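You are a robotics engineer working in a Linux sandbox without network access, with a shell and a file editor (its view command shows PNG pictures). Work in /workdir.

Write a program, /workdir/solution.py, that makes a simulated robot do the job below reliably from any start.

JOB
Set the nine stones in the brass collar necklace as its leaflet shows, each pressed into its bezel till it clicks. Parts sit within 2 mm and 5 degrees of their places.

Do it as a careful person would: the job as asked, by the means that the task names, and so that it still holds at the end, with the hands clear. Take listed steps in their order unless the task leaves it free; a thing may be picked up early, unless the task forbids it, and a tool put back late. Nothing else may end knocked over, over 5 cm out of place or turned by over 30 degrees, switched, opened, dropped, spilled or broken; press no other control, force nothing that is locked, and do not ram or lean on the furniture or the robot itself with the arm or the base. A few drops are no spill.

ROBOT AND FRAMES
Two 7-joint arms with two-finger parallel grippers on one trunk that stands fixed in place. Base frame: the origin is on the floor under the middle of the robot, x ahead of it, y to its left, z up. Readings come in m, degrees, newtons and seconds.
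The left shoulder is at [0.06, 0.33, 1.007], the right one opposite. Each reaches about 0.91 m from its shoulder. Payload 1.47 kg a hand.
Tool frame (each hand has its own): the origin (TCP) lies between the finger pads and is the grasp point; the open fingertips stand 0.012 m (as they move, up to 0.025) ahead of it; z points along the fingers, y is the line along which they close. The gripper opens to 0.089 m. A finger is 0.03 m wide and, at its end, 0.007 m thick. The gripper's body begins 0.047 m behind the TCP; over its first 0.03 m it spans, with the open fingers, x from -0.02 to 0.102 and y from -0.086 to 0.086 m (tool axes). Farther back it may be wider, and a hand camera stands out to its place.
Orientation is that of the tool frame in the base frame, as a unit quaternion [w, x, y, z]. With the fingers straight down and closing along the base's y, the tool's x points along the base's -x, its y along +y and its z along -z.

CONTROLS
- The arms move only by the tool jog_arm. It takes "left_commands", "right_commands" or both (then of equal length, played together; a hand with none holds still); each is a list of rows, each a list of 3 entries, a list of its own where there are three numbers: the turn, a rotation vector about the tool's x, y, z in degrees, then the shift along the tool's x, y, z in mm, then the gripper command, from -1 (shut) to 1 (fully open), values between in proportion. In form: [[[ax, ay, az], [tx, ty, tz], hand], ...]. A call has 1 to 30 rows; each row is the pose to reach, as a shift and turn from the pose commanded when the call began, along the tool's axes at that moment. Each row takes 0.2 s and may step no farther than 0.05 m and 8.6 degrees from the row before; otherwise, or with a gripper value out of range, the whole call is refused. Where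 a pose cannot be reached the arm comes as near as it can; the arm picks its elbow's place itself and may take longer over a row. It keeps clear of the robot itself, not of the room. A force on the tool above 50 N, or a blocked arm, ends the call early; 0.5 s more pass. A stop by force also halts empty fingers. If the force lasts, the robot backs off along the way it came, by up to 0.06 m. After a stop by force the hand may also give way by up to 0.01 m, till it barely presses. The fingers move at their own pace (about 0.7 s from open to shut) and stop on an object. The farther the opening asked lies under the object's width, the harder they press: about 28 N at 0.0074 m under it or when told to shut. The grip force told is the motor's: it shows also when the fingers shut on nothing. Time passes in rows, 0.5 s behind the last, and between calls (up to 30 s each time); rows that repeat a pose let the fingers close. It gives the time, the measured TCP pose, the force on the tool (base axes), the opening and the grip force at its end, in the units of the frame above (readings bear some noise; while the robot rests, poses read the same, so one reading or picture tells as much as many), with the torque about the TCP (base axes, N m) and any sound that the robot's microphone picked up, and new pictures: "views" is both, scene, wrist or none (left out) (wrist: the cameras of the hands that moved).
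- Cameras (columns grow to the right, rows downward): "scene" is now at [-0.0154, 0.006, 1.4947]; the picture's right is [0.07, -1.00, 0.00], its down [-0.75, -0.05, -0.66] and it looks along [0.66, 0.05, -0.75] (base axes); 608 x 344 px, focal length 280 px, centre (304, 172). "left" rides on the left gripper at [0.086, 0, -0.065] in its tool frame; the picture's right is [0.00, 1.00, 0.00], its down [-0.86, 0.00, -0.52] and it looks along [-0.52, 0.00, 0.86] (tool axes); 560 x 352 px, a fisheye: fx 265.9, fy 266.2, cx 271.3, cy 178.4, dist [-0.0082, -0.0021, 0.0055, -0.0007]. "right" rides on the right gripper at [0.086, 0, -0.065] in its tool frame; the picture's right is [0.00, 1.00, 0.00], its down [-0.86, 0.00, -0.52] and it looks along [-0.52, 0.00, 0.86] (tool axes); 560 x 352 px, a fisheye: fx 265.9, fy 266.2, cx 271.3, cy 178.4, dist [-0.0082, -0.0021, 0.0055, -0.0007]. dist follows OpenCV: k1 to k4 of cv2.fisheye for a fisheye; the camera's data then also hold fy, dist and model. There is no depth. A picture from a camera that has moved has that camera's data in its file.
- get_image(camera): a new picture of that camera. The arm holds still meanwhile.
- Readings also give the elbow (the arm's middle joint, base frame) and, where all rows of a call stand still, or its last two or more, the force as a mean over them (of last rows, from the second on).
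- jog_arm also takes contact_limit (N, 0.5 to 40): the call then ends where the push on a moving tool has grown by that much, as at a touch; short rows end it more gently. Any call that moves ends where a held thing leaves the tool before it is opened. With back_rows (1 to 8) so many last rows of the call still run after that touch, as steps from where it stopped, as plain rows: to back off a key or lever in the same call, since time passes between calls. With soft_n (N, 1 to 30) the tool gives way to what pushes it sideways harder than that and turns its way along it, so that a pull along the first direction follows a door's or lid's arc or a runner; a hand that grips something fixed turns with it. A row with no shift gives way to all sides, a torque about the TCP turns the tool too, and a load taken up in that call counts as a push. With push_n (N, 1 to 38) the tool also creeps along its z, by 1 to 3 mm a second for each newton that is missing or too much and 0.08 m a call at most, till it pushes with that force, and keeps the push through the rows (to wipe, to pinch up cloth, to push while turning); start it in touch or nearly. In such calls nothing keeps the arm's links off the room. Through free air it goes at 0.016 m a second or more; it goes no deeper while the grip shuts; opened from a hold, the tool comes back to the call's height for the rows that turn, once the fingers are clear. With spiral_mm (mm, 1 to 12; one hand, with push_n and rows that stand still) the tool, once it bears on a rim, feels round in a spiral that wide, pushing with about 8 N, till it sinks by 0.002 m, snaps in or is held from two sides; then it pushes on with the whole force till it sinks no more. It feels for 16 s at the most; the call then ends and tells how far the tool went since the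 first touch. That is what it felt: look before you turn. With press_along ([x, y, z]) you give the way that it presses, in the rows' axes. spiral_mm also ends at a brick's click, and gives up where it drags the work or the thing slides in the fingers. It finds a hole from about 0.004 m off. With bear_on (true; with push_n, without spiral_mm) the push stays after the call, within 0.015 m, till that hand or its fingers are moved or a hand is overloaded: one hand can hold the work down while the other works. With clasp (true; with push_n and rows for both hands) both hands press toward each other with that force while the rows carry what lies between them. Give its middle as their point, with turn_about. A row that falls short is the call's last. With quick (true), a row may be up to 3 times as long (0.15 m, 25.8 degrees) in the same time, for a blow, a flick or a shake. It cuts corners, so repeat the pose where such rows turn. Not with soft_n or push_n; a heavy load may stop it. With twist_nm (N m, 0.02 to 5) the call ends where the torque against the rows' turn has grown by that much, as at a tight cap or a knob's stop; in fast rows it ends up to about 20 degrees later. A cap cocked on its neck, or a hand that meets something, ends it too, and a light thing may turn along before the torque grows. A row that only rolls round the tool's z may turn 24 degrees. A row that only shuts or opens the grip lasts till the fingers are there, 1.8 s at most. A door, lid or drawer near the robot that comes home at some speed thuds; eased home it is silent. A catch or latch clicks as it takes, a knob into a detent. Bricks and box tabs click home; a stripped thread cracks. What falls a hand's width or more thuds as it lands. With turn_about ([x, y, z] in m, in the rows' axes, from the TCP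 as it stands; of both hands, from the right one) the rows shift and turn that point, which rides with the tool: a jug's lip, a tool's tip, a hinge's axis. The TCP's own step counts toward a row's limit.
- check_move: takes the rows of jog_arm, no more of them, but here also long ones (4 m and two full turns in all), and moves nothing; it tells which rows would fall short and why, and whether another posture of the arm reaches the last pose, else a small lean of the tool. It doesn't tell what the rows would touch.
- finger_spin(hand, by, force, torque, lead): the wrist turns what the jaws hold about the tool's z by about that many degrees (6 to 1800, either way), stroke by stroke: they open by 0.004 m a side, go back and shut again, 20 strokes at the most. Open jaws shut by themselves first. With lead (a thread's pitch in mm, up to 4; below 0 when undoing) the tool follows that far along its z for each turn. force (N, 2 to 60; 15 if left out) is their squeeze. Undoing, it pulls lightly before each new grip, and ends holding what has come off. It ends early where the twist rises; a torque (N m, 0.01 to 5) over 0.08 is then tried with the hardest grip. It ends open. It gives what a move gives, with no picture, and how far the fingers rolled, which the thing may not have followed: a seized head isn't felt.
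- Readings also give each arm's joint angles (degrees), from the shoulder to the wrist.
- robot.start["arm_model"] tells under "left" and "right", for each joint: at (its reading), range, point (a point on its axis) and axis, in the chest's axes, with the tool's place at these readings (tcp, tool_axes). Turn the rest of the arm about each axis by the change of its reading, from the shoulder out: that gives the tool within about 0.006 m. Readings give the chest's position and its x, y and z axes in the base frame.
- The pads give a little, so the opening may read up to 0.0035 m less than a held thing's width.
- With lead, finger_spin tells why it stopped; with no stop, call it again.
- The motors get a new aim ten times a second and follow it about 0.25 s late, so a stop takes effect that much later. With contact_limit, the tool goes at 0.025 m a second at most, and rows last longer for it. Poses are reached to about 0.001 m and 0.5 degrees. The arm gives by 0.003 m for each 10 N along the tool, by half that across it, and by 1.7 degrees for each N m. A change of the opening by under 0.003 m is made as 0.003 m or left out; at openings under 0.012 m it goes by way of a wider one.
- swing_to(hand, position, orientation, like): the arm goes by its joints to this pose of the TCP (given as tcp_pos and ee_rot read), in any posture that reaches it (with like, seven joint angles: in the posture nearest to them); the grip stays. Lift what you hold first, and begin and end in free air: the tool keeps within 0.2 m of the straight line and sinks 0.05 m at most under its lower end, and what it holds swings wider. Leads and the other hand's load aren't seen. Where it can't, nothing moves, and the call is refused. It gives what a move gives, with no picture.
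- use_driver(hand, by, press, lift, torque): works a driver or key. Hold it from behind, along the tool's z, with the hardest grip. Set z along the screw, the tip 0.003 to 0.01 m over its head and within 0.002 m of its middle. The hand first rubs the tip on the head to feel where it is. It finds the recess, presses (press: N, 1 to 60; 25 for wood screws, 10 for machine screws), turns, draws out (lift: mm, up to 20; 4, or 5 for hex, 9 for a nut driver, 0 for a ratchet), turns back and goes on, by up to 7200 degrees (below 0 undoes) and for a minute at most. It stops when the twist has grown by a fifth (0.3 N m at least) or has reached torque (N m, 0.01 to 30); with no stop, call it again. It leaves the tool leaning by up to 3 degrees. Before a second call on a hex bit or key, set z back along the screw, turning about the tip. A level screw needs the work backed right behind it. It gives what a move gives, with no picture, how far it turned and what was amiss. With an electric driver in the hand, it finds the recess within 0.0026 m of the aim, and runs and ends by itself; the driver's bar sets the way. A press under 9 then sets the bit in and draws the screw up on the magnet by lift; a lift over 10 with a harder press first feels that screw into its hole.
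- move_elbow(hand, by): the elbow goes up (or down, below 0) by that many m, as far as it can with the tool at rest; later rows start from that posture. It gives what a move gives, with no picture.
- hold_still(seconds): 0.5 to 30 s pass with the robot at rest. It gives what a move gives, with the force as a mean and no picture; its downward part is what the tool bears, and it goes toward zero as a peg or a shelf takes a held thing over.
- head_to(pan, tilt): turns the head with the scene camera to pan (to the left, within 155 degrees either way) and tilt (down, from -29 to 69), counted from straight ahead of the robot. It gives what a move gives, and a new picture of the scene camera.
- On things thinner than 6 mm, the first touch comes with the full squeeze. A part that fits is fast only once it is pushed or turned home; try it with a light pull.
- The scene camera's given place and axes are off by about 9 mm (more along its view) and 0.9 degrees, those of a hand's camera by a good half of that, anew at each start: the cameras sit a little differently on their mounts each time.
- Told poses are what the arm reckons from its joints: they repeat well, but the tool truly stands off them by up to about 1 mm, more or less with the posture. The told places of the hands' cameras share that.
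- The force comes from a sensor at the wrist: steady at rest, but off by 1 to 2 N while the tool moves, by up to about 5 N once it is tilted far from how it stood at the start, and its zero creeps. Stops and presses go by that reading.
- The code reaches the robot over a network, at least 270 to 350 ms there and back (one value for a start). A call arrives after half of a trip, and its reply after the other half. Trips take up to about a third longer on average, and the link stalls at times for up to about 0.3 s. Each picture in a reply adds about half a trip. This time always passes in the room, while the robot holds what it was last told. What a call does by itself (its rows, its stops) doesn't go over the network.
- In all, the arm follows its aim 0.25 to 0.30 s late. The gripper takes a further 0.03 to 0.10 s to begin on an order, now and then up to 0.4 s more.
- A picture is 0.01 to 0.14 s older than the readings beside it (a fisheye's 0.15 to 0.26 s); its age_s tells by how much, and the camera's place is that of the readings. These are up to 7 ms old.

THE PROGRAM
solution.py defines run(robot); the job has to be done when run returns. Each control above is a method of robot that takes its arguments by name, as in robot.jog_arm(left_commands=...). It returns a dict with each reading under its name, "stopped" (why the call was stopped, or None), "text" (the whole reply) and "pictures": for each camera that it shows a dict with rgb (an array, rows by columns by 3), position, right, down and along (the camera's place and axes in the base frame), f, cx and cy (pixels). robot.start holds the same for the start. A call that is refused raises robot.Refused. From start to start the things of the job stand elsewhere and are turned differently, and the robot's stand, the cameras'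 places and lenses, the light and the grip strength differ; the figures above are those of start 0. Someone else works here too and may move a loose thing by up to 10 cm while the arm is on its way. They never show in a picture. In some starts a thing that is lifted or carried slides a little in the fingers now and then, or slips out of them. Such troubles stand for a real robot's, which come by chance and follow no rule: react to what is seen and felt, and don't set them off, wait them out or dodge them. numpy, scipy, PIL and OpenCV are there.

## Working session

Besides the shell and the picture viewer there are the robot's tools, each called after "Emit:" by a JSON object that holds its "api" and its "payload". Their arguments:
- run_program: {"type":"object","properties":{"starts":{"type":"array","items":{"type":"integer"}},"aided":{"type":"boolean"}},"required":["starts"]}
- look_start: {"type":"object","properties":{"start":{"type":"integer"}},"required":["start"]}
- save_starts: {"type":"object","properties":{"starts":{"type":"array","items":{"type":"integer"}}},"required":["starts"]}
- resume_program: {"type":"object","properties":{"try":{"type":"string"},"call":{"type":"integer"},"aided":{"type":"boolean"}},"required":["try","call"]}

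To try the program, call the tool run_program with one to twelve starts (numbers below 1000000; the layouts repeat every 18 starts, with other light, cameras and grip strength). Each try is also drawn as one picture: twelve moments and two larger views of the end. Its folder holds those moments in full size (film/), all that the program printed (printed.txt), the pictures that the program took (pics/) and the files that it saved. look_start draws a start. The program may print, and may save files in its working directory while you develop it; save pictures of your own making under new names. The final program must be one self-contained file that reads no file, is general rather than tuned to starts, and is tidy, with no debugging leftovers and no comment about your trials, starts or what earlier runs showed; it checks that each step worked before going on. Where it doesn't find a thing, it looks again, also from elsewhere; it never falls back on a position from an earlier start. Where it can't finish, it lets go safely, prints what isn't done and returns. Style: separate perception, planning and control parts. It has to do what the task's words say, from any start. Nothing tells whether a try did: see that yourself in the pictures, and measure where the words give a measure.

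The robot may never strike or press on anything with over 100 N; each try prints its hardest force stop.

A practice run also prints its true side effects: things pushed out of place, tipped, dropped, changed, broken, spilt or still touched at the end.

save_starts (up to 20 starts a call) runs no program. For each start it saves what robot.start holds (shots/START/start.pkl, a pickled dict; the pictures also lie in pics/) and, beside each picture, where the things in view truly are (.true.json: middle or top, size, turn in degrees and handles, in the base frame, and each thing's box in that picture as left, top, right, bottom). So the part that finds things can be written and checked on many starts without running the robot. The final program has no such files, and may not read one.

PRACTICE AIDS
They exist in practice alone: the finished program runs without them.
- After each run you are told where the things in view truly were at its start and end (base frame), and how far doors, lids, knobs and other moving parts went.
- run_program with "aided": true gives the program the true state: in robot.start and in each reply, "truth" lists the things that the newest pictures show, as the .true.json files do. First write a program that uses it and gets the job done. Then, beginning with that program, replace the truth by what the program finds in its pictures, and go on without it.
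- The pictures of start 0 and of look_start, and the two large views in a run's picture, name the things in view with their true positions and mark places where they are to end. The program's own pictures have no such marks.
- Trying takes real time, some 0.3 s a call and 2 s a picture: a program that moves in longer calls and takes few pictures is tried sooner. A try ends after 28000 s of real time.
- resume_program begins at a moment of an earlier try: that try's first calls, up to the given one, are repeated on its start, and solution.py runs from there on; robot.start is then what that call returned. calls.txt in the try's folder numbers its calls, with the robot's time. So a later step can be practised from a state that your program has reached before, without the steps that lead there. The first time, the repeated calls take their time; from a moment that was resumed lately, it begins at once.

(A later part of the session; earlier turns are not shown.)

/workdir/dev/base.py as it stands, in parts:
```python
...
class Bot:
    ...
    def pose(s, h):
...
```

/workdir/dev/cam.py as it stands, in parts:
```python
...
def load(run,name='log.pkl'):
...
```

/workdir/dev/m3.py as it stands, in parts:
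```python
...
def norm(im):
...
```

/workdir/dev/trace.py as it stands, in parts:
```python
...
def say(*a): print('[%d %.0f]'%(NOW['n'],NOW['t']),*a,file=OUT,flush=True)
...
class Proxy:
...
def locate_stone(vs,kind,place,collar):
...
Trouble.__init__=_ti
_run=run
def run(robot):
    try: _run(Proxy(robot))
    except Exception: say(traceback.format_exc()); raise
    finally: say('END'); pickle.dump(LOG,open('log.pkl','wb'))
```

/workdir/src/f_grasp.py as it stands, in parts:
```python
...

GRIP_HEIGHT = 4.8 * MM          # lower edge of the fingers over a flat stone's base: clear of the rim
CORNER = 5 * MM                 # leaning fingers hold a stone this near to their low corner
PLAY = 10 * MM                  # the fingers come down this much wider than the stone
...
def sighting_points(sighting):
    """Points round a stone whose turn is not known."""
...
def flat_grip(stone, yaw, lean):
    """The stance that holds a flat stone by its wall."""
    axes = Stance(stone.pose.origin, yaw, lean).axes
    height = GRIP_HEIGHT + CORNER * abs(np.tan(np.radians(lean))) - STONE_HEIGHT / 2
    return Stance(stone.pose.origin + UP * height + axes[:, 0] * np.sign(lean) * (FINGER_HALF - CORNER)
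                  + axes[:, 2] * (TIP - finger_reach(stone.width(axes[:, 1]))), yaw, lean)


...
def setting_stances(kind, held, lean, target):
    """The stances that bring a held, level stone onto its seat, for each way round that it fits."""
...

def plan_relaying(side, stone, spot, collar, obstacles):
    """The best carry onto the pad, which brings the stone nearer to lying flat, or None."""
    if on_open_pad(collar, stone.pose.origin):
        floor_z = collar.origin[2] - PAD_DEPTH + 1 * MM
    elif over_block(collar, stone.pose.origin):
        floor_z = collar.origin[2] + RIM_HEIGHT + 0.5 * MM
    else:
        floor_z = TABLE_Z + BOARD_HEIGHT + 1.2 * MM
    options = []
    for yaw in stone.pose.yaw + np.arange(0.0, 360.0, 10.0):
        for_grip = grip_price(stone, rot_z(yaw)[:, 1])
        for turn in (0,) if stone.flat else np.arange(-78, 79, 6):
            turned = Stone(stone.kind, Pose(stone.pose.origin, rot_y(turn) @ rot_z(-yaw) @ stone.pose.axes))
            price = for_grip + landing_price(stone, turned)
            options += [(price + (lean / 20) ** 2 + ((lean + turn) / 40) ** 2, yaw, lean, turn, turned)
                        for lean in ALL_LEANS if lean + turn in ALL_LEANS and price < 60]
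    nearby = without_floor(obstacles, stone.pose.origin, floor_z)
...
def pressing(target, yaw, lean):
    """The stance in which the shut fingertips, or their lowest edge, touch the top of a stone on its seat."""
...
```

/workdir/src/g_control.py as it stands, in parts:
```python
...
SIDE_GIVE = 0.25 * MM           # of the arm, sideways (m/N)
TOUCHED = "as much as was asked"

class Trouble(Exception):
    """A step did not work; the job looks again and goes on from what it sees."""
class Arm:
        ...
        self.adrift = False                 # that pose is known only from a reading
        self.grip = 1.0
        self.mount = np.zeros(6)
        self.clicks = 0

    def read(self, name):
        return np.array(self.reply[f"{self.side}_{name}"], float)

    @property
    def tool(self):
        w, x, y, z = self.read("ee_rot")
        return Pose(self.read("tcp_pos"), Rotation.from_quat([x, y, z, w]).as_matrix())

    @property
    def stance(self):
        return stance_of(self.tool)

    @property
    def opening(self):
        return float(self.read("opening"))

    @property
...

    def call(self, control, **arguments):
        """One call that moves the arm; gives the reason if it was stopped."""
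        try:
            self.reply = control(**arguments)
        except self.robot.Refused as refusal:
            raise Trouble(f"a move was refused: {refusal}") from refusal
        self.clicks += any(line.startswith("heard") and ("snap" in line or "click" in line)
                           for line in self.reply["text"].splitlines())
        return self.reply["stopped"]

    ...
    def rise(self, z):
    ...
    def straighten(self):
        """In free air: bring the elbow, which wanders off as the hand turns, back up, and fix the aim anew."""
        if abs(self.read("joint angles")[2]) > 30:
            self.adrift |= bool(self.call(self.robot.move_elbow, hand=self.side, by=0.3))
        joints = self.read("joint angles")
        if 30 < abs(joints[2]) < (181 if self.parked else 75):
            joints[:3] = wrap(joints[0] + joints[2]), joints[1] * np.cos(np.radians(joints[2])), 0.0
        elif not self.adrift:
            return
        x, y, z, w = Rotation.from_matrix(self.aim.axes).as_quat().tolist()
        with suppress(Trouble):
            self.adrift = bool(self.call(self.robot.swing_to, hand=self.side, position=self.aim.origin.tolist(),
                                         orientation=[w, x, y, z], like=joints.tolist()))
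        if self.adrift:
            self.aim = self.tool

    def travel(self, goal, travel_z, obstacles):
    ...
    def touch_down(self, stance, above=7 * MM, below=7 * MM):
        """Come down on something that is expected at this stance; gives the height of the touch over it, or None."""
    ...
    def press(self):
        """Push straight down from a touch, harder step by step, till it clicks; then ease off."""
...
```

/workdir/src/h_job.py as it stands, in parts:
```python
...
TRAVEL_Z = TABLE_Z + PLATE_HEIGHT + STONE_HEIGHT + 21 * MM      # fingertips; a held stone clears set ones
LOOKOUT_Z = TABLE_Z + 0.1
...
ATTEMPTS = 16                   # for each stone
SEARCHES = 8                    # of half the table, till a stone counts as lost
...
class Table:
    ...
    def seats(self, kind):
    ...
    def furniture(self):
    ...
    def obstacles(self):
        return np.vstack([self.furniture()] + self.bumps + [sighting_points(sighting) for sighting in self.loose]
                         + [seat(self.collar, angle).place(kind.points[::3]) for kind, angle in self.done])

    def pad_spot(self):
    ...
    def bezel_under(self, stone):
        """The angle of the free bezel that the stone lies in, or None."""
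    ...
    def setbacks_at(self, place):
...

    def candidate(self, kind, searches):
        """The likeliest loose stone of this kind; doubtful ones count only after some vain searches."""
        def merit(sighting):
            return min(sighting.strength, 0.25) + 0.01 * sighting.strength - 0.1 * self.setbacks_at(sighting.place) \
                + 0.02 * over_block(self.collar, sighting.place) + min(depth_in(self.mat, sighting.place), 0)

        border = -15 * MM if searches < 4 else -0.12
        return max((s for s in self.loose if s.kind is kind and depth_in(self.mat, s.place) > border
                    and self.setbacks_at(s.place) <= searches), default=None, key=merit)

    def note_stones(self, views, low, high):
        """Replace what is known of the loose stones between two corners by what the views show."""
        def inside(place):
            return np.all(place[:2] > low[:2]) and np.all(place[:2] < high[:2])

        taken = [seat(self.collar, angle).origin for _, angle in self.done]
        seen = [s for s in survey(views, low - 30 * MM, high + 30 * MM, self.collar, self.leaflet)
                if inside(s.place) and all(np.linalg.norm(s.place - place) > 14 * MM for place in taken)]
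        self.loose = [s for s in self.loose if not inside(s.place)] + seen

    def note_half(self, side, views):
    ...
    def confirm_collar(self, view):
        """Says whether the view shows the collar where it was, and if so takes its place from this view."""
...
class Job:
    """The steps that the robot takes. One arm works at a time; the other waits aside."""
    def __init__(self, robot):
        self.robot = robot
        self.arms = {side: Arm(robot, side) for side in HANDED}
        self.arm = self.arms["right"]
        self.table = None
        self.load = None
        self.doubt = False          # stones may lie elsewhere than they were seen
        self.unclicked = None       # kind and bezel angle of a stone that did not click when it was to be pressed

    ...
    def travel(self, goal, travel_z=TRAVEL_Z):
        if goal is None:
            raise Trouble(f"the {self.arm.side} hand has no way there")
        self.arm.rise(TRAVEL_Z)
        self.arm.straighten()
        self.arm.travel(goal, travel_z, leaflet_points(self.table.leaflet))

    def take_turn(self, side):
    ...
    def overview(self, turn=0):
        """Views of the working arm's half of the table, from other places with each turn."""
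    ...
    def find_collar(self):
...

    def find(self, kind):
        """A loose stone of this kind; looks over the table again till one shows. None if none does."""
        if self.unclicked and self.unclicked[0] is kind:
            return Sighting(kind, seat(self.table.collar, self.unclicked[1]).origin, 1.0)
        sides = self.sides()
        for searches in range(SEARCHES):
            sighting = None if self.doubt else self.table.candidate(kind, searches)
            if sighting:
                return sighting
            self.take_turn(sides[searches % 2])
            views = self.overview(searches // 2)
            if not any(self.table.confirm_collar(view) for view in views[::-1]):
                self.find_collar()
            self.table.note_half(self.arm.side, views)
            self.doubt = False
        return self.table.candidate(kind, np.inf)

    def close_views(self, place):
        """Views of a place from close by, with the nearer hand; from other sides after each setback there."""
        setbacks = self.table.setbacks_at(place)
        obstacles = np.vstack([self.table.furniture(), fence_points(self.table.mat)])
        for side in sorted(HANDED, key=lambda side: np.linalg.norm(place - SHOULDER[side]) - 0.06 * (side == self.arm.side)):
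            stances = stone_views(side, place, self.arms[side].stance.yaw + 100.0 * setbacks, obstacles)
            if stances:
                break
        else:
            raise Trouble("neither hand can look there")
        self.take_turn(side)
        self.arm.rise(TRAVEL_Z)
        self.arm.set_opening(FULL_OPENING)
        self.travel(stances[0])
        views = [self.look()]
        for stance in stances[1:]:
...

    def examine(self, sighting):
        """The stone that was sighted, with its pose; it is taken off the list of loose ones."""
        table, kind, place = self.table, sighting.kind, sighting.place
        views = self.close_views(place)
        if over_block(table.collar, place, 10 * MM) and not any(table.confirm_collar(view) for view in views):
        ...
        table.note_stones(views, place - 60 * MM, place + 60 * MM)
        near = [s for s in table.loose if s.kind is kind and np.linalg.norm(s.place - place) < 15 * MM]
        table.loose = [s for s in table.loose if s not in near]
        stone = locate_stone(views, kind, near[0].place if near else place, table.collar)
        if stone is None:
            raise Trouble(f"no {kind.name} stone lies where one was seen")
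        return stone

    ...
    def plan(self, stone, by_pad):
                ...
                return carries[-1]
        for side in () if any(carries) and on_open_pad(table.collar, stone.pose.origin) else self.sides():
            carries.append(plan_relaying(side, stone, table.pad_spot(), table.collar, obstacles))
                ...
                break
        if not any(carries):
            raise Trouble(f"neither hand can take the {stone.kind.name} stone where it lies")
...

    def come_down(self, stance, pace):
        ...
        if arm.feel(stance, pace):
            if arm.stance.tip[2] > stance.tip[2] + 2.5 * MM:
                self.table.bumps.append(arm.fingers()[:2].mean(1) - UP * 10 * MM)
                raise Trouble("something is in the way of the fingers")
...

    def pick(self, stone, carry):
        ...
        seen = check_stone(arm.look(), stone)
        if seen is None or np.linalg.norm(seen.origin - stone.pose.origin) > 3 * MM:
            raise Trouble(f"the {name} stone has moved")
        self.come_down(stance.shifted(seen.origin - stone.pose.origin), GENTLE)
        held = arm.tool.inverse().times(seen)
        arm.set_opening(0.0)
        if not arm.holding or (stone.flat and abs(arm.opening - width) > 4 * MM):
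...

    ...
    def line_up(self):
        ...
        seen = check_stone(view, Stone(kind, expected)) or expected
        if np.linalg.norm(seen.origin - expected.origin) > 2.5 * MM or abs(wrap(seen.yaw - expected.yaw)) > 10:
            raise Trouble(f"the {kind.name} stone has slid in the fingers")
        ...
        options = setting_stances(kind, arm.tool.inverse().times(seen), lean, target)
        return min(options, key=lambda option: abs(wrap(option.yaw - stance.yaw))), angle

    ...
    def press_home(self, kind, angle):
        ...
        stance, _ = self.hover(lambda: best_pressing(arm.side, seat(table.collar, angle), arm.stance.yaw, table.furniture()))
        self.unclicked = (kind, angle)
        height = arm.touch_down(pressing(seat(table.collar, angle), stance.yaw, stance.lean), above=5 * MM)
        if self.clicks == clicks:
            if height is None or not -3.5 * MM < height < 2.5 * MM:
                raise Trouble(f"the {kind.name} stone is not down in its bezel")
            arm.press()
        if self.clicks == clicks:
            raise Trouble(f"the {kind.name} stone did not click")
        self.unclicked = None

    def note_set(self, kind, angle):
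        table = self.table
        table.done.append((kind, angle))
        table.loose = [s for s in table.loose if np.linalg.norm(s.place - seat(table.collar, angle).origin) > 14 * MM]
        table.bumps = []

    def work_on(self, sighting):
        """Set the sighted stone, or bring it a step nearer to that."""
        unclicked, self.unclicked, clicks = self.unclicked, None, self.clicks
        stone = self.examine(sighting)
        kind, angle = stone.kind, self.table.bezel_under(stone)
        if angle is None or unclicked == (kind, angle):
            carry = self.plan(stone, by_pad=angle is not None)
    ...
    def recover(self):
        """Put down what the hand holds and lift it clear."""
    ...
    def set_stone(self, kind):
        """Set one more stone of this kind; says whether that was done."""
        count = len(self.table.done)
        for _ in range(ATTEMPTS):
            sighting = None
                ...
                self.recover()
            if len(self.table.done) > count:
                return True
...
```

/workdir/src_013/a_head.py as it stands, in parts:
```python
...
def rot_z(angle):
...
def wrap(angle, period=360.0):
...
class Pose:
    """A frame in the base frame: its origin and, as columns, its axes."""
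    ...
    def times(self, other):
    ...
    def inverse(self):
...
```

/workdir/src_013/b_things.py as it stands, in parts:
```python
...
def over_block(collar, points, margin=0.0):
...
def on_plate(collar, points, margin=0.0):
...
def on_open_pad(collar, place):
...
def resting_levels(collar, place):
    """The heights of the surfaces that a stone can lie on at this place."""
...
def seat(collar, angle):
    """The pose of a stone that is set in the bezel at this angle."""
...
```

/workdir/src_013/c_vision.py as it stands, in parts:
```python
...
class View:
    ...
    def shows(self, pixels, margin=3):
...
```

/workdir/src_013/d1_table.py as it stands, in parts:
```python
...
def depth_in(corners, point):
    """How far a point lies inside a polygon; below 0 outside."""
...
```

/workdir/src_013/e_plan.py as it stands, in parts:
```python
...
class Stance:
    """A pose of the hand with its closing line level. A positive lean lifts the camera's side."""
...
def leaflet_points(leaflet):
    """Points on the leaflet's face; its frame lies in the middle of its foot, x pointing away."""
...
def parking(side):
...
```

View /workdir/dev/v/q1.png

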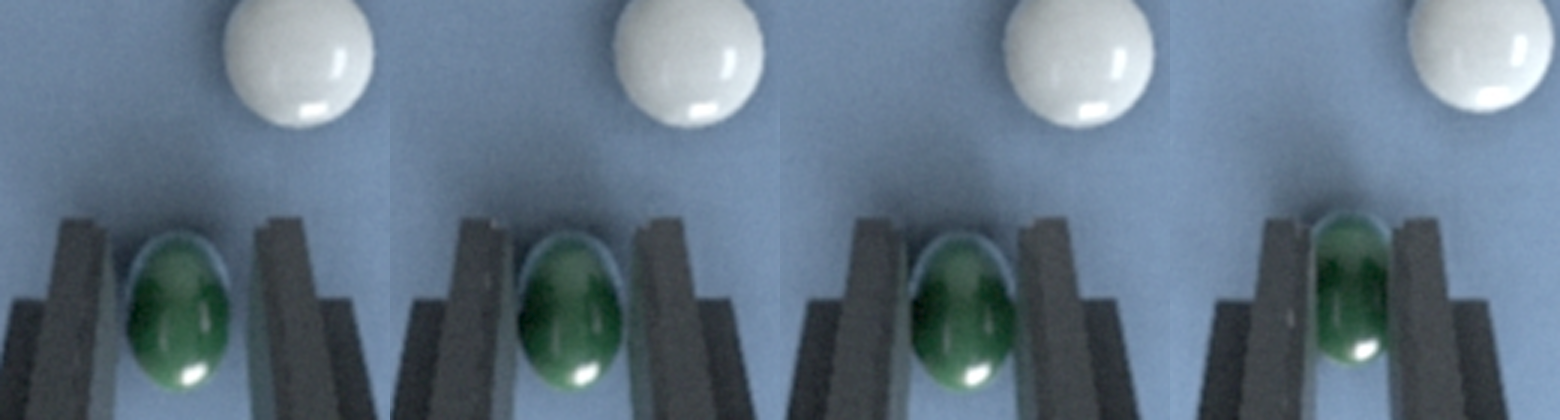

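```bash
cd /workdir && cat > dev/ed.py <<'EOF'
def sub(path, old, new):
    s=open(path).read()
    assert s.count(old)==1, (path, old[:60], s.count(old))
    open(path,'w').write(s.replace(old,new))
def between(path, start, end, new):
    s=open(path).read(); i=s.index(start); j=s.index(end,i)
    open(path,'w').write(s[:i]+new+s[j:])
g='/workdir/src/g_control.py'; h='/workdir/src/h_job.py'; f='/workdir/src/f_grasp.py'; e='/workdir/src/e_plan.py'; t='/workdir/dev/trace.py'
EOF
cd dev && python3 - <<'EOF'
from ed import *
sub(f,'''GRIP_HEIGHT = 4.8 * MM          # lower edge of the fingers over a flat stone's base: clear of the rim
CORNER = 5 * MM  ''','''GRIP_HEIGHT = 4 * MM            # lower edge of the fingers over a flat stone's base: over the rim, under the dome
CORNER = 5 * MM  ''')
sub(f,'''height = GRIP_HEIGHT + CORNER * abs(''','''height = GRIP_HEIGHT + CORNER / 2 * abs(''')
between(f,'def plan_relaying(','    options = []','''def floors_round(stone, collar):
    """How low the fingers may go beside a stone: over all that it may lean on, or else down to where it lies."""
    if on_open_pad(collar, stone.pose.origin):
        return [collar.origin[2] - PAD_DEPTH + 1 * MM]
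    highest = max(resting_levels(collar, stone.pose.origin))
    return [highest + 1 * MM] + [stone.lowest + 1 * MM] * bool(stone.lowest < highest - 2 * MM)


def plan_relaying(side, stone, floor_z, spot, collar, obstacles):
    """The best carry onto the pad, which brings the stone nearer to lying flat, or None."""
''')
between(h,'''        for side in () if any(carries) and on_open_pad(''','''        if not any(carries):''','''        if not (any(carries) and on_open_pad(table.collar, stone.pose.origin)):
            for floor_z, side in product(floors_round(stone, table.collar), self.sides()):
                carries.append(plan_relaying(side, stone, floor_z, table.pad_spot(), table.collar, obstacles))
                if carries[-1] and carries[-1].cost < 12:
                    break
''')
sub(h,'''        return np.vstack([self.furniture()] + self.bumps + [sighting_points(sighting) for sighting in self.loose]
''','''        return np.vstack([self.furniture()] + self.bumps + [sighting_points(s) for s in self.loose if not self.may_be_glint(s)]
''')
between(h,'    def candidate(self, kind, searches):','    def note_stones(','''    def may_be_glint(self, sighting):
        return sighting.kind.name == "white" and on_plate(self.collar, sighting.place, 4 * MM)

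    def doubtfulness(self, sighting, kind):
        """After how many vain searches a sighting is worth a close look for a stone of this kind."""
        if sighting.kind is not kind:
            return 5 if {sighting.kind.name, kind.name} <= set(STONE_LOOKS) else np.inf
        if depth_in(self.mat, sighting.place) < -15 * MM:
            return 4
        return 2 * (sighting.strength < 0.25 or self.may_be_glint(sighting))

    def candidate(self, kind, searches):
        """The likeliest place of a loose stone of this kind after so many searches, or None."""
        rated = [(self.doubtfulness(s, kind) + self.setbacks_at(s.place), s) for s in self.loose]
        rated = [(doubt - s.strength - over_block(self.collar, s.place), s.place) for doubt, s in rated if doubt <= searches]
        return min(rated, key=lambda option: option[0])[1] if rated else None

''')
between(h,'    def find(self, kind):','    def close_views(','''    def find(self, kind):
        """The place of a loose stone of this kind; looks over the table again till one shows. None if none does."""
        if self.unclicked and self.unclicked[0] is kind:
            return seat(self.table.collar, self.unclicked[1]).origin
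        sides = self.sides()
        for searches in range(SEARCHES):
            place = None if self.doubt else self.table.candidate(kind, searches)
            if place is not None:
                return place
            self.take_turn(sides[searches % 2])
            views = self.overview(searches // 2)
            if not any(self.table.confirm_collar(view) for view in views[::-1]):
                self.find_collar()
            self.table.note_half(self.arm.side, views)
            self.doubt = False
        return self.table.candidate(kind, SEARCHES + ATTEMPTS)

''')
sub(h,'''    def examine(self, sighting):
        """The stone that was sighted, with its pose; it is taken off the list of loose ones."""
        table, kind, place = self.table, sighting.kind, sighting.place
        views = self.close_views(place)''','''    def examine(self, kind, place):
        """The stone that was sighted at this place, with its pose; it is taken off the list of loose ones."""
        table, views = self.table, self.close_views(place)''')
sub(h,'''        near = [s for s in table.loose if s.kind is kind and np.linalg.norm(s.place - place) < 15 * MM]
        table.loose = [s for s in table.loose if s not in near]
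        stone = locate_stone(views, kind, near[0].place if near else place, table.collar)
        if stone is None:
            raise Trouble(f"no {kind.name} stone lies where one was seen")
''','''        near = [s.place for s in table.loose if np.linalg.norm(s.place - place) < 15 * MM]
        stone = locate_stone(views, kind, near[0] if near else place, table.collar)
        if stone is None:
            raise Trouble(f"no {kind.name} stone lies where one was seen")
        table.forget(stone.pose.origin)
''')
sub(h,'''    def note_stones(self, views, low, high):''','''    def forget(self, place):
        self.loose = [s for s in self.loose if np.linalg.norm(s.place - place) > 14 * MM]

    def note_stones(self, views, low, high):''')
sub(h,'''        table = self.table
        table.done.append((kind, angle))
        table.loose = [s for s in table.loose if np.linalg.norm(s.place - seat(table.collar, angle).origin) > 14 * MM]
        table.bumps = []
''','''        self.table.done.append((kind, angle))
        self.table.forget(seat(self.table.collar, angle).origin)
        self.table.bumps = []
''')
sub(h,'''    def work_on(self, sighting):
        """Set the sighted stone, or bring it a step nearer to that."""''','''    def work_on(self, kind, place):
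        """Set the stone that was sighted at this place, or bring it a step nearer to that."""''')
sub(h,'''        stone = self.examine(sighting)
        kind, angle = stone.kind, self.table.bezel_under(stone)
''','''        stone = self.examine(kind, place)
        angle = self.table.bezel_under(stone)
''')
between(h,'        count = len(self.table.done)\n','            if len(self.table.done) > count:','''        count, self.failures = len(self.table.done), 0
        for _ in range(ATTEMPTS):
            place = None
            try:
                place = self.find(kind)
                if place is None:
                    break
                self.work_on(kind, place)
            except Trouble as trouble:
                print(f"Trying again: {trouble}.")
                self.failures += 1
                self.table.setbacks += [] if place is None else [place]
                self.recover()
''')
sub(h,'''        self.unclicked = None       # kind''','''        self.failures = 0           # in the work on the present stone
        self.unclicked = None       # kind''')
sub(h,'''stance.tip[2] + 2.5 * MM:
                self.table.bumps''','''stance.tip[2] + min(1.5 + 0.5 * len(self.table.bumps), 3.5) * MM:
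                self.table.bumps''')
sub(h,'''        if seen is None or np.linalg.norm(seen.origin - stone.pose.origin) > 3 * MM:''','''        if seen is None or np.linalg.norm(seen.origin - stone.pose.origin) > (3 + 0.3 * self.failures) * MM:''')
sub(h,'''        held = arm.tool.inverse().times(seen)
''','''        held = arm.tool.inverse().times(Pose(seen.origin, stone.pose.axes))
''')
between(h,'''        if np.linalg.norm(seen.origin - expected.origin) > 2.5''','''        return min(options, key''','''        turn = wrap(seen.yaw - expected.yaw)
        if np.linalg.norm(seen.origin - expected.origin) > 2.5 * MM or abs(turn) > 4 + 0.7 * self.failures:
            raise Trouble(f"the {kind.name} stone has slid in the fingers")
        likeliest = Pose(seen.origin, rot_z(0.3 * turn) @ expected.axes)     # the fingers hide much of its outline
        angle, target = min(table.seats(kind).items(), key=lambda item: np.linalg.norm(item[1].origin - seen.origin))
        options = setting_stances(kind, arm.tool.inverse().times(likeliest), lean, target)
''')
sub(h,'''        self.unclicked = (kind, angle)
        height = arm.touch_down(pressing(seat(table.collar, angle), stance.yaw, stance.lean), above=5 * MM)
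        if self.clicks == clicks:
            if height is None or not -3.5 * MM < height < 2.5 * MM:
                raise Trouble(f"the {kind.name} stone is not down in its bezel")
            arm.press()
        if self.clicks == clicks:
            raise Trouble(f"the {kind.name} stone did not click")
        self.unclicked = None
''','''        height = arm.touch_down(pressing(seat(table.collar, angle), stance.yaw, stance.lean), above=5 * MM)
        if height is None:
            raise Trouble(f"no {kind.name} stone lies in the bezel")
        if self.clicks == clicks and height < 2.5 * MM:
            arm.press()
        if self.clicks == clicks:
            self.unclicked = (kind, angle)
            raise Trouble(f"the {kind.name} stone did not click")
''')
sub(h,'''        self.arm.rise(TRAVEL_Z)
        self.arm.straighten()
        self.arm.travel(goal, travel_z, leaflet_points(self.table.leaflet))
''','''        arm, leaflet = self.arm, leaflet_points(self.table.leaflet)
        arm.rise(TRAVEL_Z)
        if arm.twisted:
            try:
                arm.travel(parking(arm.side), LOOKOUT_Z, leaflet)
            except Trouble:
                arm.rise(SWING_Z + 0.01)
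        arm.straighten()
        arm.travel(goal, travel_z, leaflet)
''')
sub(g,'''    def call(self, control''','''    @property
    def twisted(self):
        """The upper arm has rolled so far that it takes a wide swing to undo."""
        return abs(self.read("joint angles")[2]) > 75

    def call(self, control''')
sub(g,'''        if 30 < abs(joints[2]) < (181 if self.parked else 75):''','''        if abs(joints[2]) > 30 and (not self.twisted or self.stance.tip[2] > SWING_Z):''')
sub(g,'''TOUCHED = ''','''SWING_Z = TABLE_Z + 0.18         # fingertips; from here up the arm may swing wide
TOUCHED = ''')
sub(t,'''_run=run''','''_lu=Job.line_up
def line_up(s):
    st,a=_lu(s)
    if HOOK and s.load.kind.symmetry:
        d=HOOK.pop(0); c=seat(s.table.collar,a).origin; say('HOOK',d)
        st=Stance(c+rot_z(d)@(st.tip-c),st.yaw+d,st.lean)
    return st,a
Job.line_up=line_up
HOOK=[]
_run=run''')
sub(t,'''    try: _run(Proxy(robot))''','''    if any(abs(x['centre'][0]-0.472)<1e-3 and abs(x['centre'][1]-0.094)<1e-3 for x in robot.start.get('truth',[])): HOOK.extend([7,-7,10,7,-9])
    try: _run(Proxy(robot))''')
EOF
cd .. && ./build.sh && sed -n '/def plan(self/,/def come_down/p' src/h_job.py
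```

```text
2064 solution.py
    def plan(self, stone, by_pad):
        """Straight into a bezel if that can be done and is wanted, else by way of the pad."""
        table, obstacles, carries = self.table, self.table.obstacles(), []
        for side in self.sides() if stone.flat and not by_pad else ():
            carries.append(plan_setting(side, stone, table.seats(stone.kind), obstacles))
            if carries[-1] and carries[-1].cost < 6:
                return carries[-1]
        if not (any(carries) and on_open_pad(table.collar, stone.pose.origin)):
            for floor_z, side in product(floors_round(stone, table.collar), self.sides()):
                carries.append(plan_relaying(side, stone, floor_z, table.pad_spot(), table.collar, obstacles))
                if carries[-1] and carries[-1].cost < 12:
                    break
        if not any(carries):
            raise Trouble(f"neither hand can take the {stone.kind.name} stone where it lies")
        return min(filter(None, carries), key=lambda carry: carry.cost + 8 * (not carry.into_bezel))

    def come_down(self, stance, pace):
```

Emit:
{"api": "run_program", "payload": {"starts": [1,4,13,15,16,17,7,11,14,3], "aided": true}}

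```text
start 1: the program ran to its end; ended at 729 s after 382 calls; force stops 0; side effects: none; picture: runs/017_start1/film.png
truly, at the start (base frame, m): brass collar on its setting block middle [0.569, -0.043, 0.758], turned -86.0 degrees; square red stone middle [0.509, 0.188, 0.753], turned 99.0 degrees; round white stone middle [0.56, -0.227, 0.753], turned -96.0 degrees; oval green stone middle [0.479, -0.236, 0.753], turned -8.0 degrees; round pink stone middle [0.625, 0.184, 0.751], turned 78.0 degrees; large purple stone middle [0.559, 0.25, 0.753], turned -25.0 degrees; round pink stone middle [0.482, -0.288, 0.753], turned 17.0 degrees; oval green stone middle [0.473, 0.166, 0.753], turned 140.0 degrees; round white stone middle [0.477, 0.254, 0.753], turned -23.0 degrees; square red stone middle [0.597, -0.235, 0.753], turned -169.0 degrees; blue stone board middle [0.575, -0.272, 0.743], turned -92.0 degrees; grey stone board middle [0.528, 0.239, 0.743], turned -79.0 degrees; necklace leaflet middle [0.826, -0.026, 0.873], turned -99.0 degrees
truly, at the end (base frame, m): brass collar on its setting block middle [0.569, -0.043, 0.758], turned -86.0 degrees; square red stone middle [0.599, 0.058, 0.779], turned -176.0 degrees; round white stone middle [0.577, -0.133, 0.779], turned -89.0 degrees; oval green stone middle [0.546, -0.115, 0.779], turned 93.0 degrees; round pink stone middle [0.517, -0.005, 0.779], turned 47.0 degrees; large purple stone middle [0.511, -0.046, 0.779], turned -87.0 degrees; round pink stone middle [0.523, -0.086, 0.779], turned 43.0 degrees; oval green stone middle [0.537, 0.026, 0.779], turned -87.0 degrees; round white stone middle [0.565, 0.047, 0.779], turned -40.0 degrees; square red stone middle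 [0.612, -0.138, 0.779], turned -86.0 degrees; grey stone board middle [0.528, 0.239, 0.743], turned -79.0 degrees; blue stone board middle [0.575, -0.272, 0.743], turned -92.0 degrees; crank handle middle [0.665, 0.479, 0.759], turned -90.0 degrees; empty yellow core middle [0.735, 0.51, 0.771], turned -90.0 degrees
All nine stones are set.

start 4: the program ran to its end; ended at 878 s after 453 calls; force stops 0; side effects: none; picture: runs/017_start4/film.png
truly, at the start (base frame, m): brass collar on its setting block middle [0.467, -0.075, 0.758], turned -148.0 degrees; square red stone middle [0.544, 0.238, 0.75], turned 168.0 degrees; round white stone middle [0.416, -0.278, 0.753], turned -49.0 degrees; oval green stone middle [0.523, -0.354, 0.753], turned -39.0 degrees; round pink stone middle [0.392, 0.121, 0.751], turned 141.0 degrees; large purple stone middle [0.476, 0.237, 0.751], turned -44.0 degrees; round pink stone middle [0.471, -0.31, 0.753], turned -149.0 degrees; oval green stone middle [0.403, 0.189, 0.753], turned 86.0 degrees; round white stone middle [0.472, 0.168, 0.753], turned 39.0 degrees; square red stone middle [0.392, -0.311, 0.753], turned -8.0 degrees; grey stone board middle [0.502, 0.164, 0.743], turned -89.0 degrees; blue stone board middle [0.484, -0.343, 0.743], turned -107.0 degrees; necklace leaflet middle [0.75, 0.012, 0.873], turned -91.0 degrees
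truly, at the end (base frame, m): brass collar on its setting block middle [0.467, -0.075, 0.758], turned -148.0 degrees; square red stone middle [0.57, -0.054, 0.779], turned 122.0 degrees; round white stone middle [0.392, -0.124, 0.779], turned -60.0 degrees; oval green stone middle [0.393, -0.089, 0.779], turned 31.0 degrees; round pink stone middle [0.476, -0.012, 0.779], turned 63.0 degrees; large purple stone middle [0.436, -0.026, 0.779], turned -148.0 degrees; round pink stone middle [0.407, -0.055, 0.779], turned 149.0 degrees; oval green stone middle [0.512, -0.014, 0.779], turned -146.0 degrees; round white stone middle [0.545, -0.029, 0.779], turned -47.0 degrees; square red stone middle [0.404, -0.158, 0.779], turned 122.0 degrees; blue stone board middle [0.484, -0.343, 0.743], turned -107.0 degrees; crank handle middle [0.615, 0.429, 0.759], turned -90.0 degrees; empty yellow core middle [0.685, 0.46, 0.771], turned -90.0 degrees; grey stone board middle [0.502, 0.164, 0.743], turned -89.0 degrees; winder base middle [0.665, 0.675, 0.773], turned -90.0 degrees
All nine stones are set.

start 13: the program ran to its end; ended at 1884 s after 992 calls; force stops 0; side effects: none; picture: runs/017_start13/film.png
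truly, at the start (base frame, m): brass collar on its setting block middle [0.569, -0.086, 0.758], turned -98.0 degrees; square red stone middle [0.481, 0.176, 0.753], turned -30.0 degrees; round white stone middle [0.468, -0.303, 0.753], turned 32.0 degrees; oval green stone middle [0.596, -0.324, 0.753], turned -32.0 degrees; round pink stone middle [0.444, 0.231, 0.751], turned 35.0 degrees; large purple stone middle [0.549, 0.101, 0.753], turned -33.0 degrees; round pink stone middle [0.576, -0.266, 0.753], turned -105.0 degrees; oval green stone middle [0.556, 0.178, 0.753], turned 154.0 degrees; round white stone middle [0.602, 0.226, 0.752], turned 95.0 degrees; square red stone middle [0.665, -0.355, 0.75], turned 78.0 degrees; grey stone board middle [0.54, 0.157, 0.743], turned -91.0 degrees; blue stone board middle [0.55, -0.32, 0.743], turned -90.0 degrees; necklace leaflet middle [0.799, -0.031, 0.873], turned -86.0 degrees; crank handle middle [0.665, 0.429, 0.759], turned -90.0 degrees; spindle cap middle [0.735, 0.4, 0.747], turned 90.0 degrees
truly, at the end (base frame, m): 
Trying again: stopped in row 13 (left hand): the held thing left the tool; the commanded pose is now the measured one.
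Trying again: stopped in row 25 (left hand): the held thing left the tool; the commanded pose is now the measured one.
Trying again: stopped in row 9 (left hand): the held thing left the tool; the commanded pose is now the measured one.
Trying again: the red stone has moved.
Trying again: the red stone has moved.
Trying again: the red stone has moved.
Trying again: the red stone has moved.
Trying again: the red stone has moved.
Trying again: the red stone has moved.
Trying again: the red stone has moved.
Not done, these stones are not set: red.

start 15: the program ran to its end; ended at 880 s after 441 calls; force stops 0; side effects: none; picture: runs/017_start15/film.png
truly, at the start (base frame, m): brass collar on its setting block middle [0.58, -0.081, 0.758], turned 96.0 degrees; square red stone middle [0.551, 0.107, 0.753], turned -7.0 degrees; round white stone middle [0.513, -0.345, 0.753], turned -110.0 degrees; oval green stone middle [0.562, -0.262, 0.753], turned 75.0 degrees; round pink stone middle [0.451, 0.167, 0.751], turned -69.0 degrees; large purple stone middle [0.532, 0.196, 0.753], turned 29.0 degrees; round pink stone middle [0.628, -0.37, 0.753], turned -26.0 degrees; oval green stone middle [0.653, 0.222, 0.751], turned -28.0 degrees; round white stone middle [0.486, 0.209, 0.753], turned 85.0 degrees; square red stone middle [0.648, -0.312, 0.753], turned -23.0 degrees; blue stone board middle [0.546, -0.313, 0.743], turned -87.0 degrees; grey stone board middle [0.563, 0.16, 0.743], turned -98.0 degrees
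truly, at the end (base frame, m): brass collar on its setting block middle [0.58, -0.08, 0.758], turned 96.0 degrees; square red stone middle [0.534, 0.013, 0.779], turned 96.0 degrees; round white stone middle [0.588, -0.17, 0.779], turned 29.0 degrees; oval green stone middle [0.615, -0.147, 0.779], turned 98.0 degrees; round pink stone middle [0.625, -0.035, 0.779], turned 46.0 degrees; large purple stone middle [0.638, -0.074, 0.779], turned -84.0 degrees; round pink stone middle [0.633, -0.116, 0.779], turned 159.0 degrees; oval green stone middle [0.601, -0.007, 0.779], turned -83.0 degrees; round white stone middle [0.569, 0.009, 0.779], turned 44.0 degrees; square red stone middle [0.554, -0.181, 0.779], turned 96.0 degrees; blue stone board middle [0.546, -0.313, 0.743], turned -87.0 degrees; crank handle middle [0.665, 0.429, 0.759], turned -90.0 degrees; empty yellow core middle [0.735, 0.46, 0.771], turned -90.0 degrees; grey stone board middle [0.563, 0.16, 0.743], turned -98.0 degrees
Trying again: no pink stone lies where one was seen.
Trying again: the green stone has slid in the fingers.
All nine stones are set.

start 16: the program ran to its end; ended at 1452 s after 736 calls; force stops 0; side effects: none; picture: runs/017_start16/film.png
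truly, at the start (base frame, m): brass collar on its setting block middle [0.519, -0.076, 0.758], turned -96.0 degrees; square red stone middle [0.546, 0.243, 0.751], turned -110.0 degrees; round white stone middle [0.584, -0.304, 0.753], turned -108.0 degrees; oval green stone middle [0.608, -0.365, 0.747], turned -21.0 degrees; round pink stone middle [0.529, 0.133, 0.753], turned 15.0 degrees; large purple stone middle [0.483, 0.129, 0.753], turned -10.0 degrees; round pink stone middle [0.469, -0.307, 0.753], turned 129.0 degrees; oval green stone middle [0.612, 0.24, 0.751], turned 95.0 degrees; round white stone middle [0.395, 0.122, 0.751], turned -17.0 degrees; square red stone middle [0.44, -0.341, 0.753], turned -80.0 degrees; grey stone board middle [0.504, 0.17, 0.743], turned -87.0 degrees; blue stone board middle [0.481, -0.339, 0.743], turned -107.0 degrees
truly, at the end (base frame, m): brass collar on its setting block middle [0.52, -0.076, 0.758], turned -96.0 degrees; square red stone middle [0.567, 0.017, 0.779], turned -96.0 degrees; round white stone middle [0.511, -0.166, 0.779], turned -58.0 degrees; oval green stone middle [0.484, -0.143, 0.779], turned 83.0 degrees; round pink stone middle [0.475, -0.03, 0.779], turned 31.0 degrees; large purple stone middle [0.462, -0.069, 0.779], turned -97.0 degrees; round pink stone middle [0.466, -0.111, 0.779], turned 144.0 degrees; oval green stone middle [0.5, -0.003, 0.779], turned 83.0 degrees; round white stone middle [0.532, 0.014, 0.779], turned -68.0 degrees; square red stone middle [0.545, -0.177, 0.779], turned -96.0 degrees; blue stone board middle [0.481, -0.339, 0.743], turned -107.0 degrees; crank handle middle [0.615, 0.429, 0.759], turned -90.0 degrees; empty yellow core middle [0.685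, 0.46, 0.771], turned -90.0 degrees; grey stone board middle [0.504, 0.17, 0.743], turned -87.0 degrees; winder base middle [0.665, 0.675, 0.773], turned -90.0 degrees
All nine stones are set.

start 17: the program ran to its end; ended at 1045 s after 507 calls; force stops 0; side effects: none; picture: runs/017_start17/film.png
truly, at the start (base frame, m): brass collar on its setting block middle [0.63, -0.074, 0.758], turned 1.0 degrees; square red stone middle [0.764, 0.153, 0.747], turned -122.0 degrees; round white stone middle [0.73, -0.319, 0.753], turned 171.0 degrees; oval green stone middle [0.565, -0.344, 0.753], turned -17.0 degrees; round pink stone middle [0.562, 0.259, 0.753], turned -31.0 degrees; large purple stone middle [0.688, 0.26, 0.753], turned -91.0 degrees; round pink stone middle [0.613, -0.28, 0.753], turned -169.0 degrees; oval green stone middle [0.656, 0.156, 0.751], turned -119.0 degrees; round white stone middle [0.604, 0.154, 0.751], turned -60.0 degrees; square red stone middle [0.618, -0.236, 0.753], turned -74.0 degrees; grey stone board middle [0.655, 0.228, 0.743], turned -87.0 degrees; blue stone board middle [0.632, -0.28, 0.743], turned -76.0 degrees
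truly, at the end (base frame, m): brass collar on its setting block middle [0.631, -0.076, 0.758], turned 0.0 degrees; round white stone middle [0.721, -0.074, 0.779], turned -68.0 degrees; oval green stone middle [0.56, -0.104, 0.779], turned 179.0 degrees; round pink stone middle [0.672, -0.125, 0.779], turned 29.0 degrees; large purple stone middle [0.631, -0.134, 0.779], turned 0.0 degrees; round pink stone middle [0.59, -0.125, 0.779], turned -93.0 degrees; oval green stone middle [0.701, -0.104, 0.779], turned -1.0 degrees; round white stone middle [0.541, -0.075, 0.779], turned 130.0 degrees; blue stone board middle [0.632, -0.28, 0.743], turned -76.0 degrees
Trying again: the right arm fell short.
All nine stones are set.

start 7: the program ran to its end; ended at 2111 s after 1051 calls; force stops 0; side effects: none; picture: runs/017_start7/film.png
truly, at the start (base frame, m): brass collar on its setting block middle [0.581, 0.009, 0.758], turned 164.0 degrees; square red stone middle [0.628, 0.228, 0.753], turned 122.0 degrees; round white stone middle [0.627, -0.228, 0.753], turned -131.0 degrees; oval green stone middle [0.515, -0.171, 0.753], turned -110.0 degrees; round pink stone middle [0.666, 0.345, 0.753], turned -86.0 degrees; large purple stone middle [0.507, 0.218, 0.753], turned 124.0 degrees; round pink stone middle [0.536, -0.277, 0.753], turned 90.0 degrees; oval green stone middle [0.612, 0.344, 0.751], turned -12.0 degrees; round white stone middle [0.526, 0.278, 0.753], turned 143.0 degrees; square red stone middle [0.714, -0.154, 0.747], turned 2.0 degrees; grey stone board middle [0.595, 0.27, 0.743], turned -82.0 degrees; blue stone board middle [0.58, -0.216, 0.743], turned -84.0 degrees
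truly, at the end (base frame, m): brass collar on its setting block middle [0.581, 0.009, 0.758], turned 165.0 degrees; square red stone middle [0.477, 0.0, 0.779], turned -105.0 degrees; round white stone middle [0.668, -0.016, 0.779], turned 79.0 degrees; oval green stone middle [0.657, 0.017, 0.779], turned -15.0 degrees; round pink stone middle [0.555, 0.067, 0.779], turned -13.0 degrees; large purple stone middle [0.597, 0.065, 0.779], turned 164.0 degrees; round pink stone middle [0.578, -0.006, 0.777], turned 103.0 degrees; oval green stone middle [0.521, 0.055, 0.779], turned -16.0 degrees; round white stone middle [0.494, 0.031, 0.779], turned 96.0 degrees; square red stone middle [0.666, -0.052, 0.779], turned 164.0 degrees; grey stone board middle [0.595, 0.27, 0.743], turned -82.0 degrees; blue stone board middle [0.58, -0.216, 0.743], turned -84.0 degrees; crank handle middle [0.715, 0.529, 0.759], turned -90.0 degrees
Trying again: stopped in row 5 (right hand): the held thing left the tool; the commanded pose is now the measured one.
Trying again: stopped in row 12 (right hand): the held thing left the tool; the commanded pose is now the measured one.
Trying again: stopped in row 8 (left hand): the held thing left the tool; the commanded pose is now the measured one.
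Trying again: the pink stone did not come to rest.
Trying again: the green stone has slid in the fingers.
Not done, these stones are not set: pink.

start 11: the program ran to its end; ended at 877 s after 447 calls; force stops 0; side effects: none; picture: runs/017_start11/film.png
truly, at the start (base frame, m): brass collar on its setting block middle [0.488, -0.03, 0.758], turned -94.0 degrees; square red stone middle [0.525, 0.175, 0.753], turned -121.0 degrees; round white stone middle [0.389, -0.239, 0.753], turned -48.0 degrees; oval green stone middle [0.44, -0.305, 0.753], turned -104.0 degrees; round pink stone middle [0.347, 0.291, 0.75], turned -97.0 degrees; large purple stone middle [0.377, 0.155, 0.753], turned 60.0 degrees; round pink stone middle [0.435, -0.224, 0.75], turned -94.0 degrees; oval green stone middle [0.363, 0.25, 0.753], turned 49.0 degrees; round white stone middle [0.48, 0.219, 0.753], turned -169.0 degrees; square red stone middle [0.497, -0.298, 0.751], turned 153.0 degrees; blue stone board middle [0.386, -0.299, 0.743], turned -89.0 degrees; grey stone board middle [0.428, 0.223, 0.743], turned -86.0 degrees; necklace leaflet middle [0.729, -0.088, 0.873], turned -81.0 degrees
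truly, at the end (base frame, m): brass collar on its setting block middle [0.488, -0.03, 0.758], turned -94.0 degrees; square red stone middle [0.531, 0.066, 0.779], turned -94.0 degrees; round white stone middle [0.483, -0.12, 0.779], turned 22.0 degrees; oval green stone middle [0.455, -0.098, 0.779], turned 87.0 degrees; round pink stone middle [0.441, 0.014, 0.779], turned -46.0 degrees; large purple stone middle [0.43, -0.026, 0.779], turned 86.0 degrees; round pink stone middle [0.436, -0.067, 0.779], turned 125.0 degrees; oval green stone middle [0.465, 0.043, 0.779], turned -93.0 degrees; round white stone middle [0.496, 0.06, 0.779], turned -177.0 degrees; square red stone middle [0.518, -0.13, 0.779], turned -94.0 degrees; blue stone board middle [0.386, -0.299, 0.743], turned -89.0 degrees; crank handle middle [0.565, 0.479, 0.759], turned -90.0 degrees; empty yellow core middle [0.635, 0.51, 0.771], turned -90.0 degrees; grey stone board middle [0.428, 0.223, 0.743], turned -86.0 degrees; spindle cap middle [0.635, 0.45, 0.747], turned 90.0 degrees; thread guide middle [0.7, 0.51, 0.776], turned -90.0 degrees
Trying again: no pink stone lies where one was seen.
All nine stones are set.

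start 14: the program ran to its end; ended at 2323 s after 1147 calls; force stops 0; side effects: none; picture: runs/017_start14/film.png
truly, at the start (base frame, m): brass collar on its setting block middle [0.585, 0.123, 0.758], turned 160.0 degrees; square red stone middle [0.731, 0.328, 0.747], turned -3.0 degrees; round white stone middle [0.709, -0.086, 0.751], turned 70.0 degrees; oval green stone middle [0.525, -0.131, 0.747], turned -17.0 degrees; round pink stone middle [0.526, 0.408, 0.753], turned -28.0 degrees; large purple stone middle [0.521, 0.322, 0.753], turned -65.0 degrees; round pink stone middle [0.531, -0.194, 0.747], turned 111.0 degrees; oval green stone middle [0.622, 0.408, 0.753], turned 140.0 degrees; round white stone middle [0.639, 0.312, 0.753], turned -76.0 degrees; square red stone middle [0.667, -0.123, 0.753], turned 83.0 degrees; blue stone board middle [0.66, -0.151, 0.743], turned -97.0 degrees; grey stone board middle [0.6, 0.376, 0.743], turned -93.0 degrees
truly, at the end (base frame, m): brass collar on its setting block middle [0.585, 0.123, 0.758], turned 160.0 degrees; square red stone middle [0.542, 0.105, 0.777], turned 135.0 degrees; round white stone middle [0.67, 0.091, 0.779], turned -14.0 degrees; oval green stone middle [0.661, 0.125, 0.779], turned 159.0 degrees; round pink stone middle [0.564, 0.183, 0.779], turned -142.0 degrees; large purple stone middle [0.605, 0.177, 0.779], turned -20.0 degrees; oval green stone middle [0.529, 0.173, 0.779], turned -21.0 degrees; round white stone middle [0.5, 0.152, 0.779], turned -102.0 degrees; square red stone middle [0.481, 0.122, 0.779], turned -110.0 degrees; grey stone board middle [0.6, 0.376, 0.743], turned -93.0 degrees
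Trying again: the left arm fell short.
Trying again: the left arm fell short.
Trying again: the left arm fell short.
Trying again: stopped in row 6 (left hand): the held thing left the tool; the commanded pose is now the measured one.
Trying again: stopped in row 17 (left hand): the held thing left the tool; the commanded pose is now the measured one.
Trying again: the right arm fell short.
Not done, these stones are not set: red.

start 3: the program ran to its end; ended at 1190 s after 627 calls; force stops 0; side effects: none; picture: runs/017_start3/film.png
truly, at the start (base frame, m): brass collar on its setting block middle [0.472, 0.094, 0.758], turned 25.0 degrees; square red stone middle [0.443, 0.36, 0.753], turned 67.0 degrees; round white stone middle [0.401, -0.115, 0.753], turned -147.0 degrees; oval green stone middle [0.474, -0.098, 0.753], turned -161.0 degrees; round pink stone middle [0.432, 0.29, 0.753], turned -90.0 degrees; large purple stone middle [0.474, 0.275, 0.753], turned 1.0 degrees; round pink stone middle [0.589, -0.179, 0.753], turned 112.0 degrees; oval green stone middle [0.545, 0.264, 0.753], turned -48.0 degrees; round white stone middle [0.612, 0.364, 0.751], turned -122.0 degrees; square red stone middle [0.498, -0.186, 0.753], turned 27.0 degrees; grey stone board middle [0.5, 0.32, 0.743], turned -90.0 degrees; blue stone board middle [0.503, -0.156, 0.743], turned -87.0 degrees; crank handle middle [0.615, 0.579, 0.759], turned -90.0 degrees
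truly, at the end (base frame, m): brass collar on its setting block middle [0.472, 0.095, 0.758], turned 25.0 degrees; square red stone middle [0.546, 0.17, 0.779], turned 25.0 degrees; round white stone middle [0.39, 0.059, 0.779], turned -118.0 degrees; oval green stone middle [0.42, 0.04, 0.779], turned 25.0 degrees; round pink stone middle [0.53, 0.068, 0.779], turned -51.0 degrees; large purple stone middle [0.497, 0.043, 0.779], turned 28.0 degrees; round pink stone middle [0.456, 0.033, 0.779], turned -163.0 degrees; oval green stone middle [0.548, 0.099, 0.779], turned 24.0 degrees; round white stone middle [0.554, 0.135, 0.779], turned 147.0 degrees; square red stone middle [0.368, 0.087, 0.779], turned 25.0 degrees; grey stone board middle [0.5, 0.32, 0.743], turned -90.0 degrees; crank handle middle [0.615, 0.579, 0.759], turned -90.0 degrees; spindle cap middle [0.685, 0.55, 0.747], turned 90.0 degrees; empty yellow core middle [0.685, 0.61, 0.771], turned -90.0 degrees; blue stone board middle [0.503, -0.156, 0.743], turned -87.0 degrees
Trying again: the purple stone has slid in the fingers.
Trying again: the purple stone does not go into its bezel.
Trying again: stopped in row 3 (left hand): the held thing left the tool; the commanded pose is now the measured one.
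Trying again: no pink stone lies where one was seen.
All nine stones are set.
```

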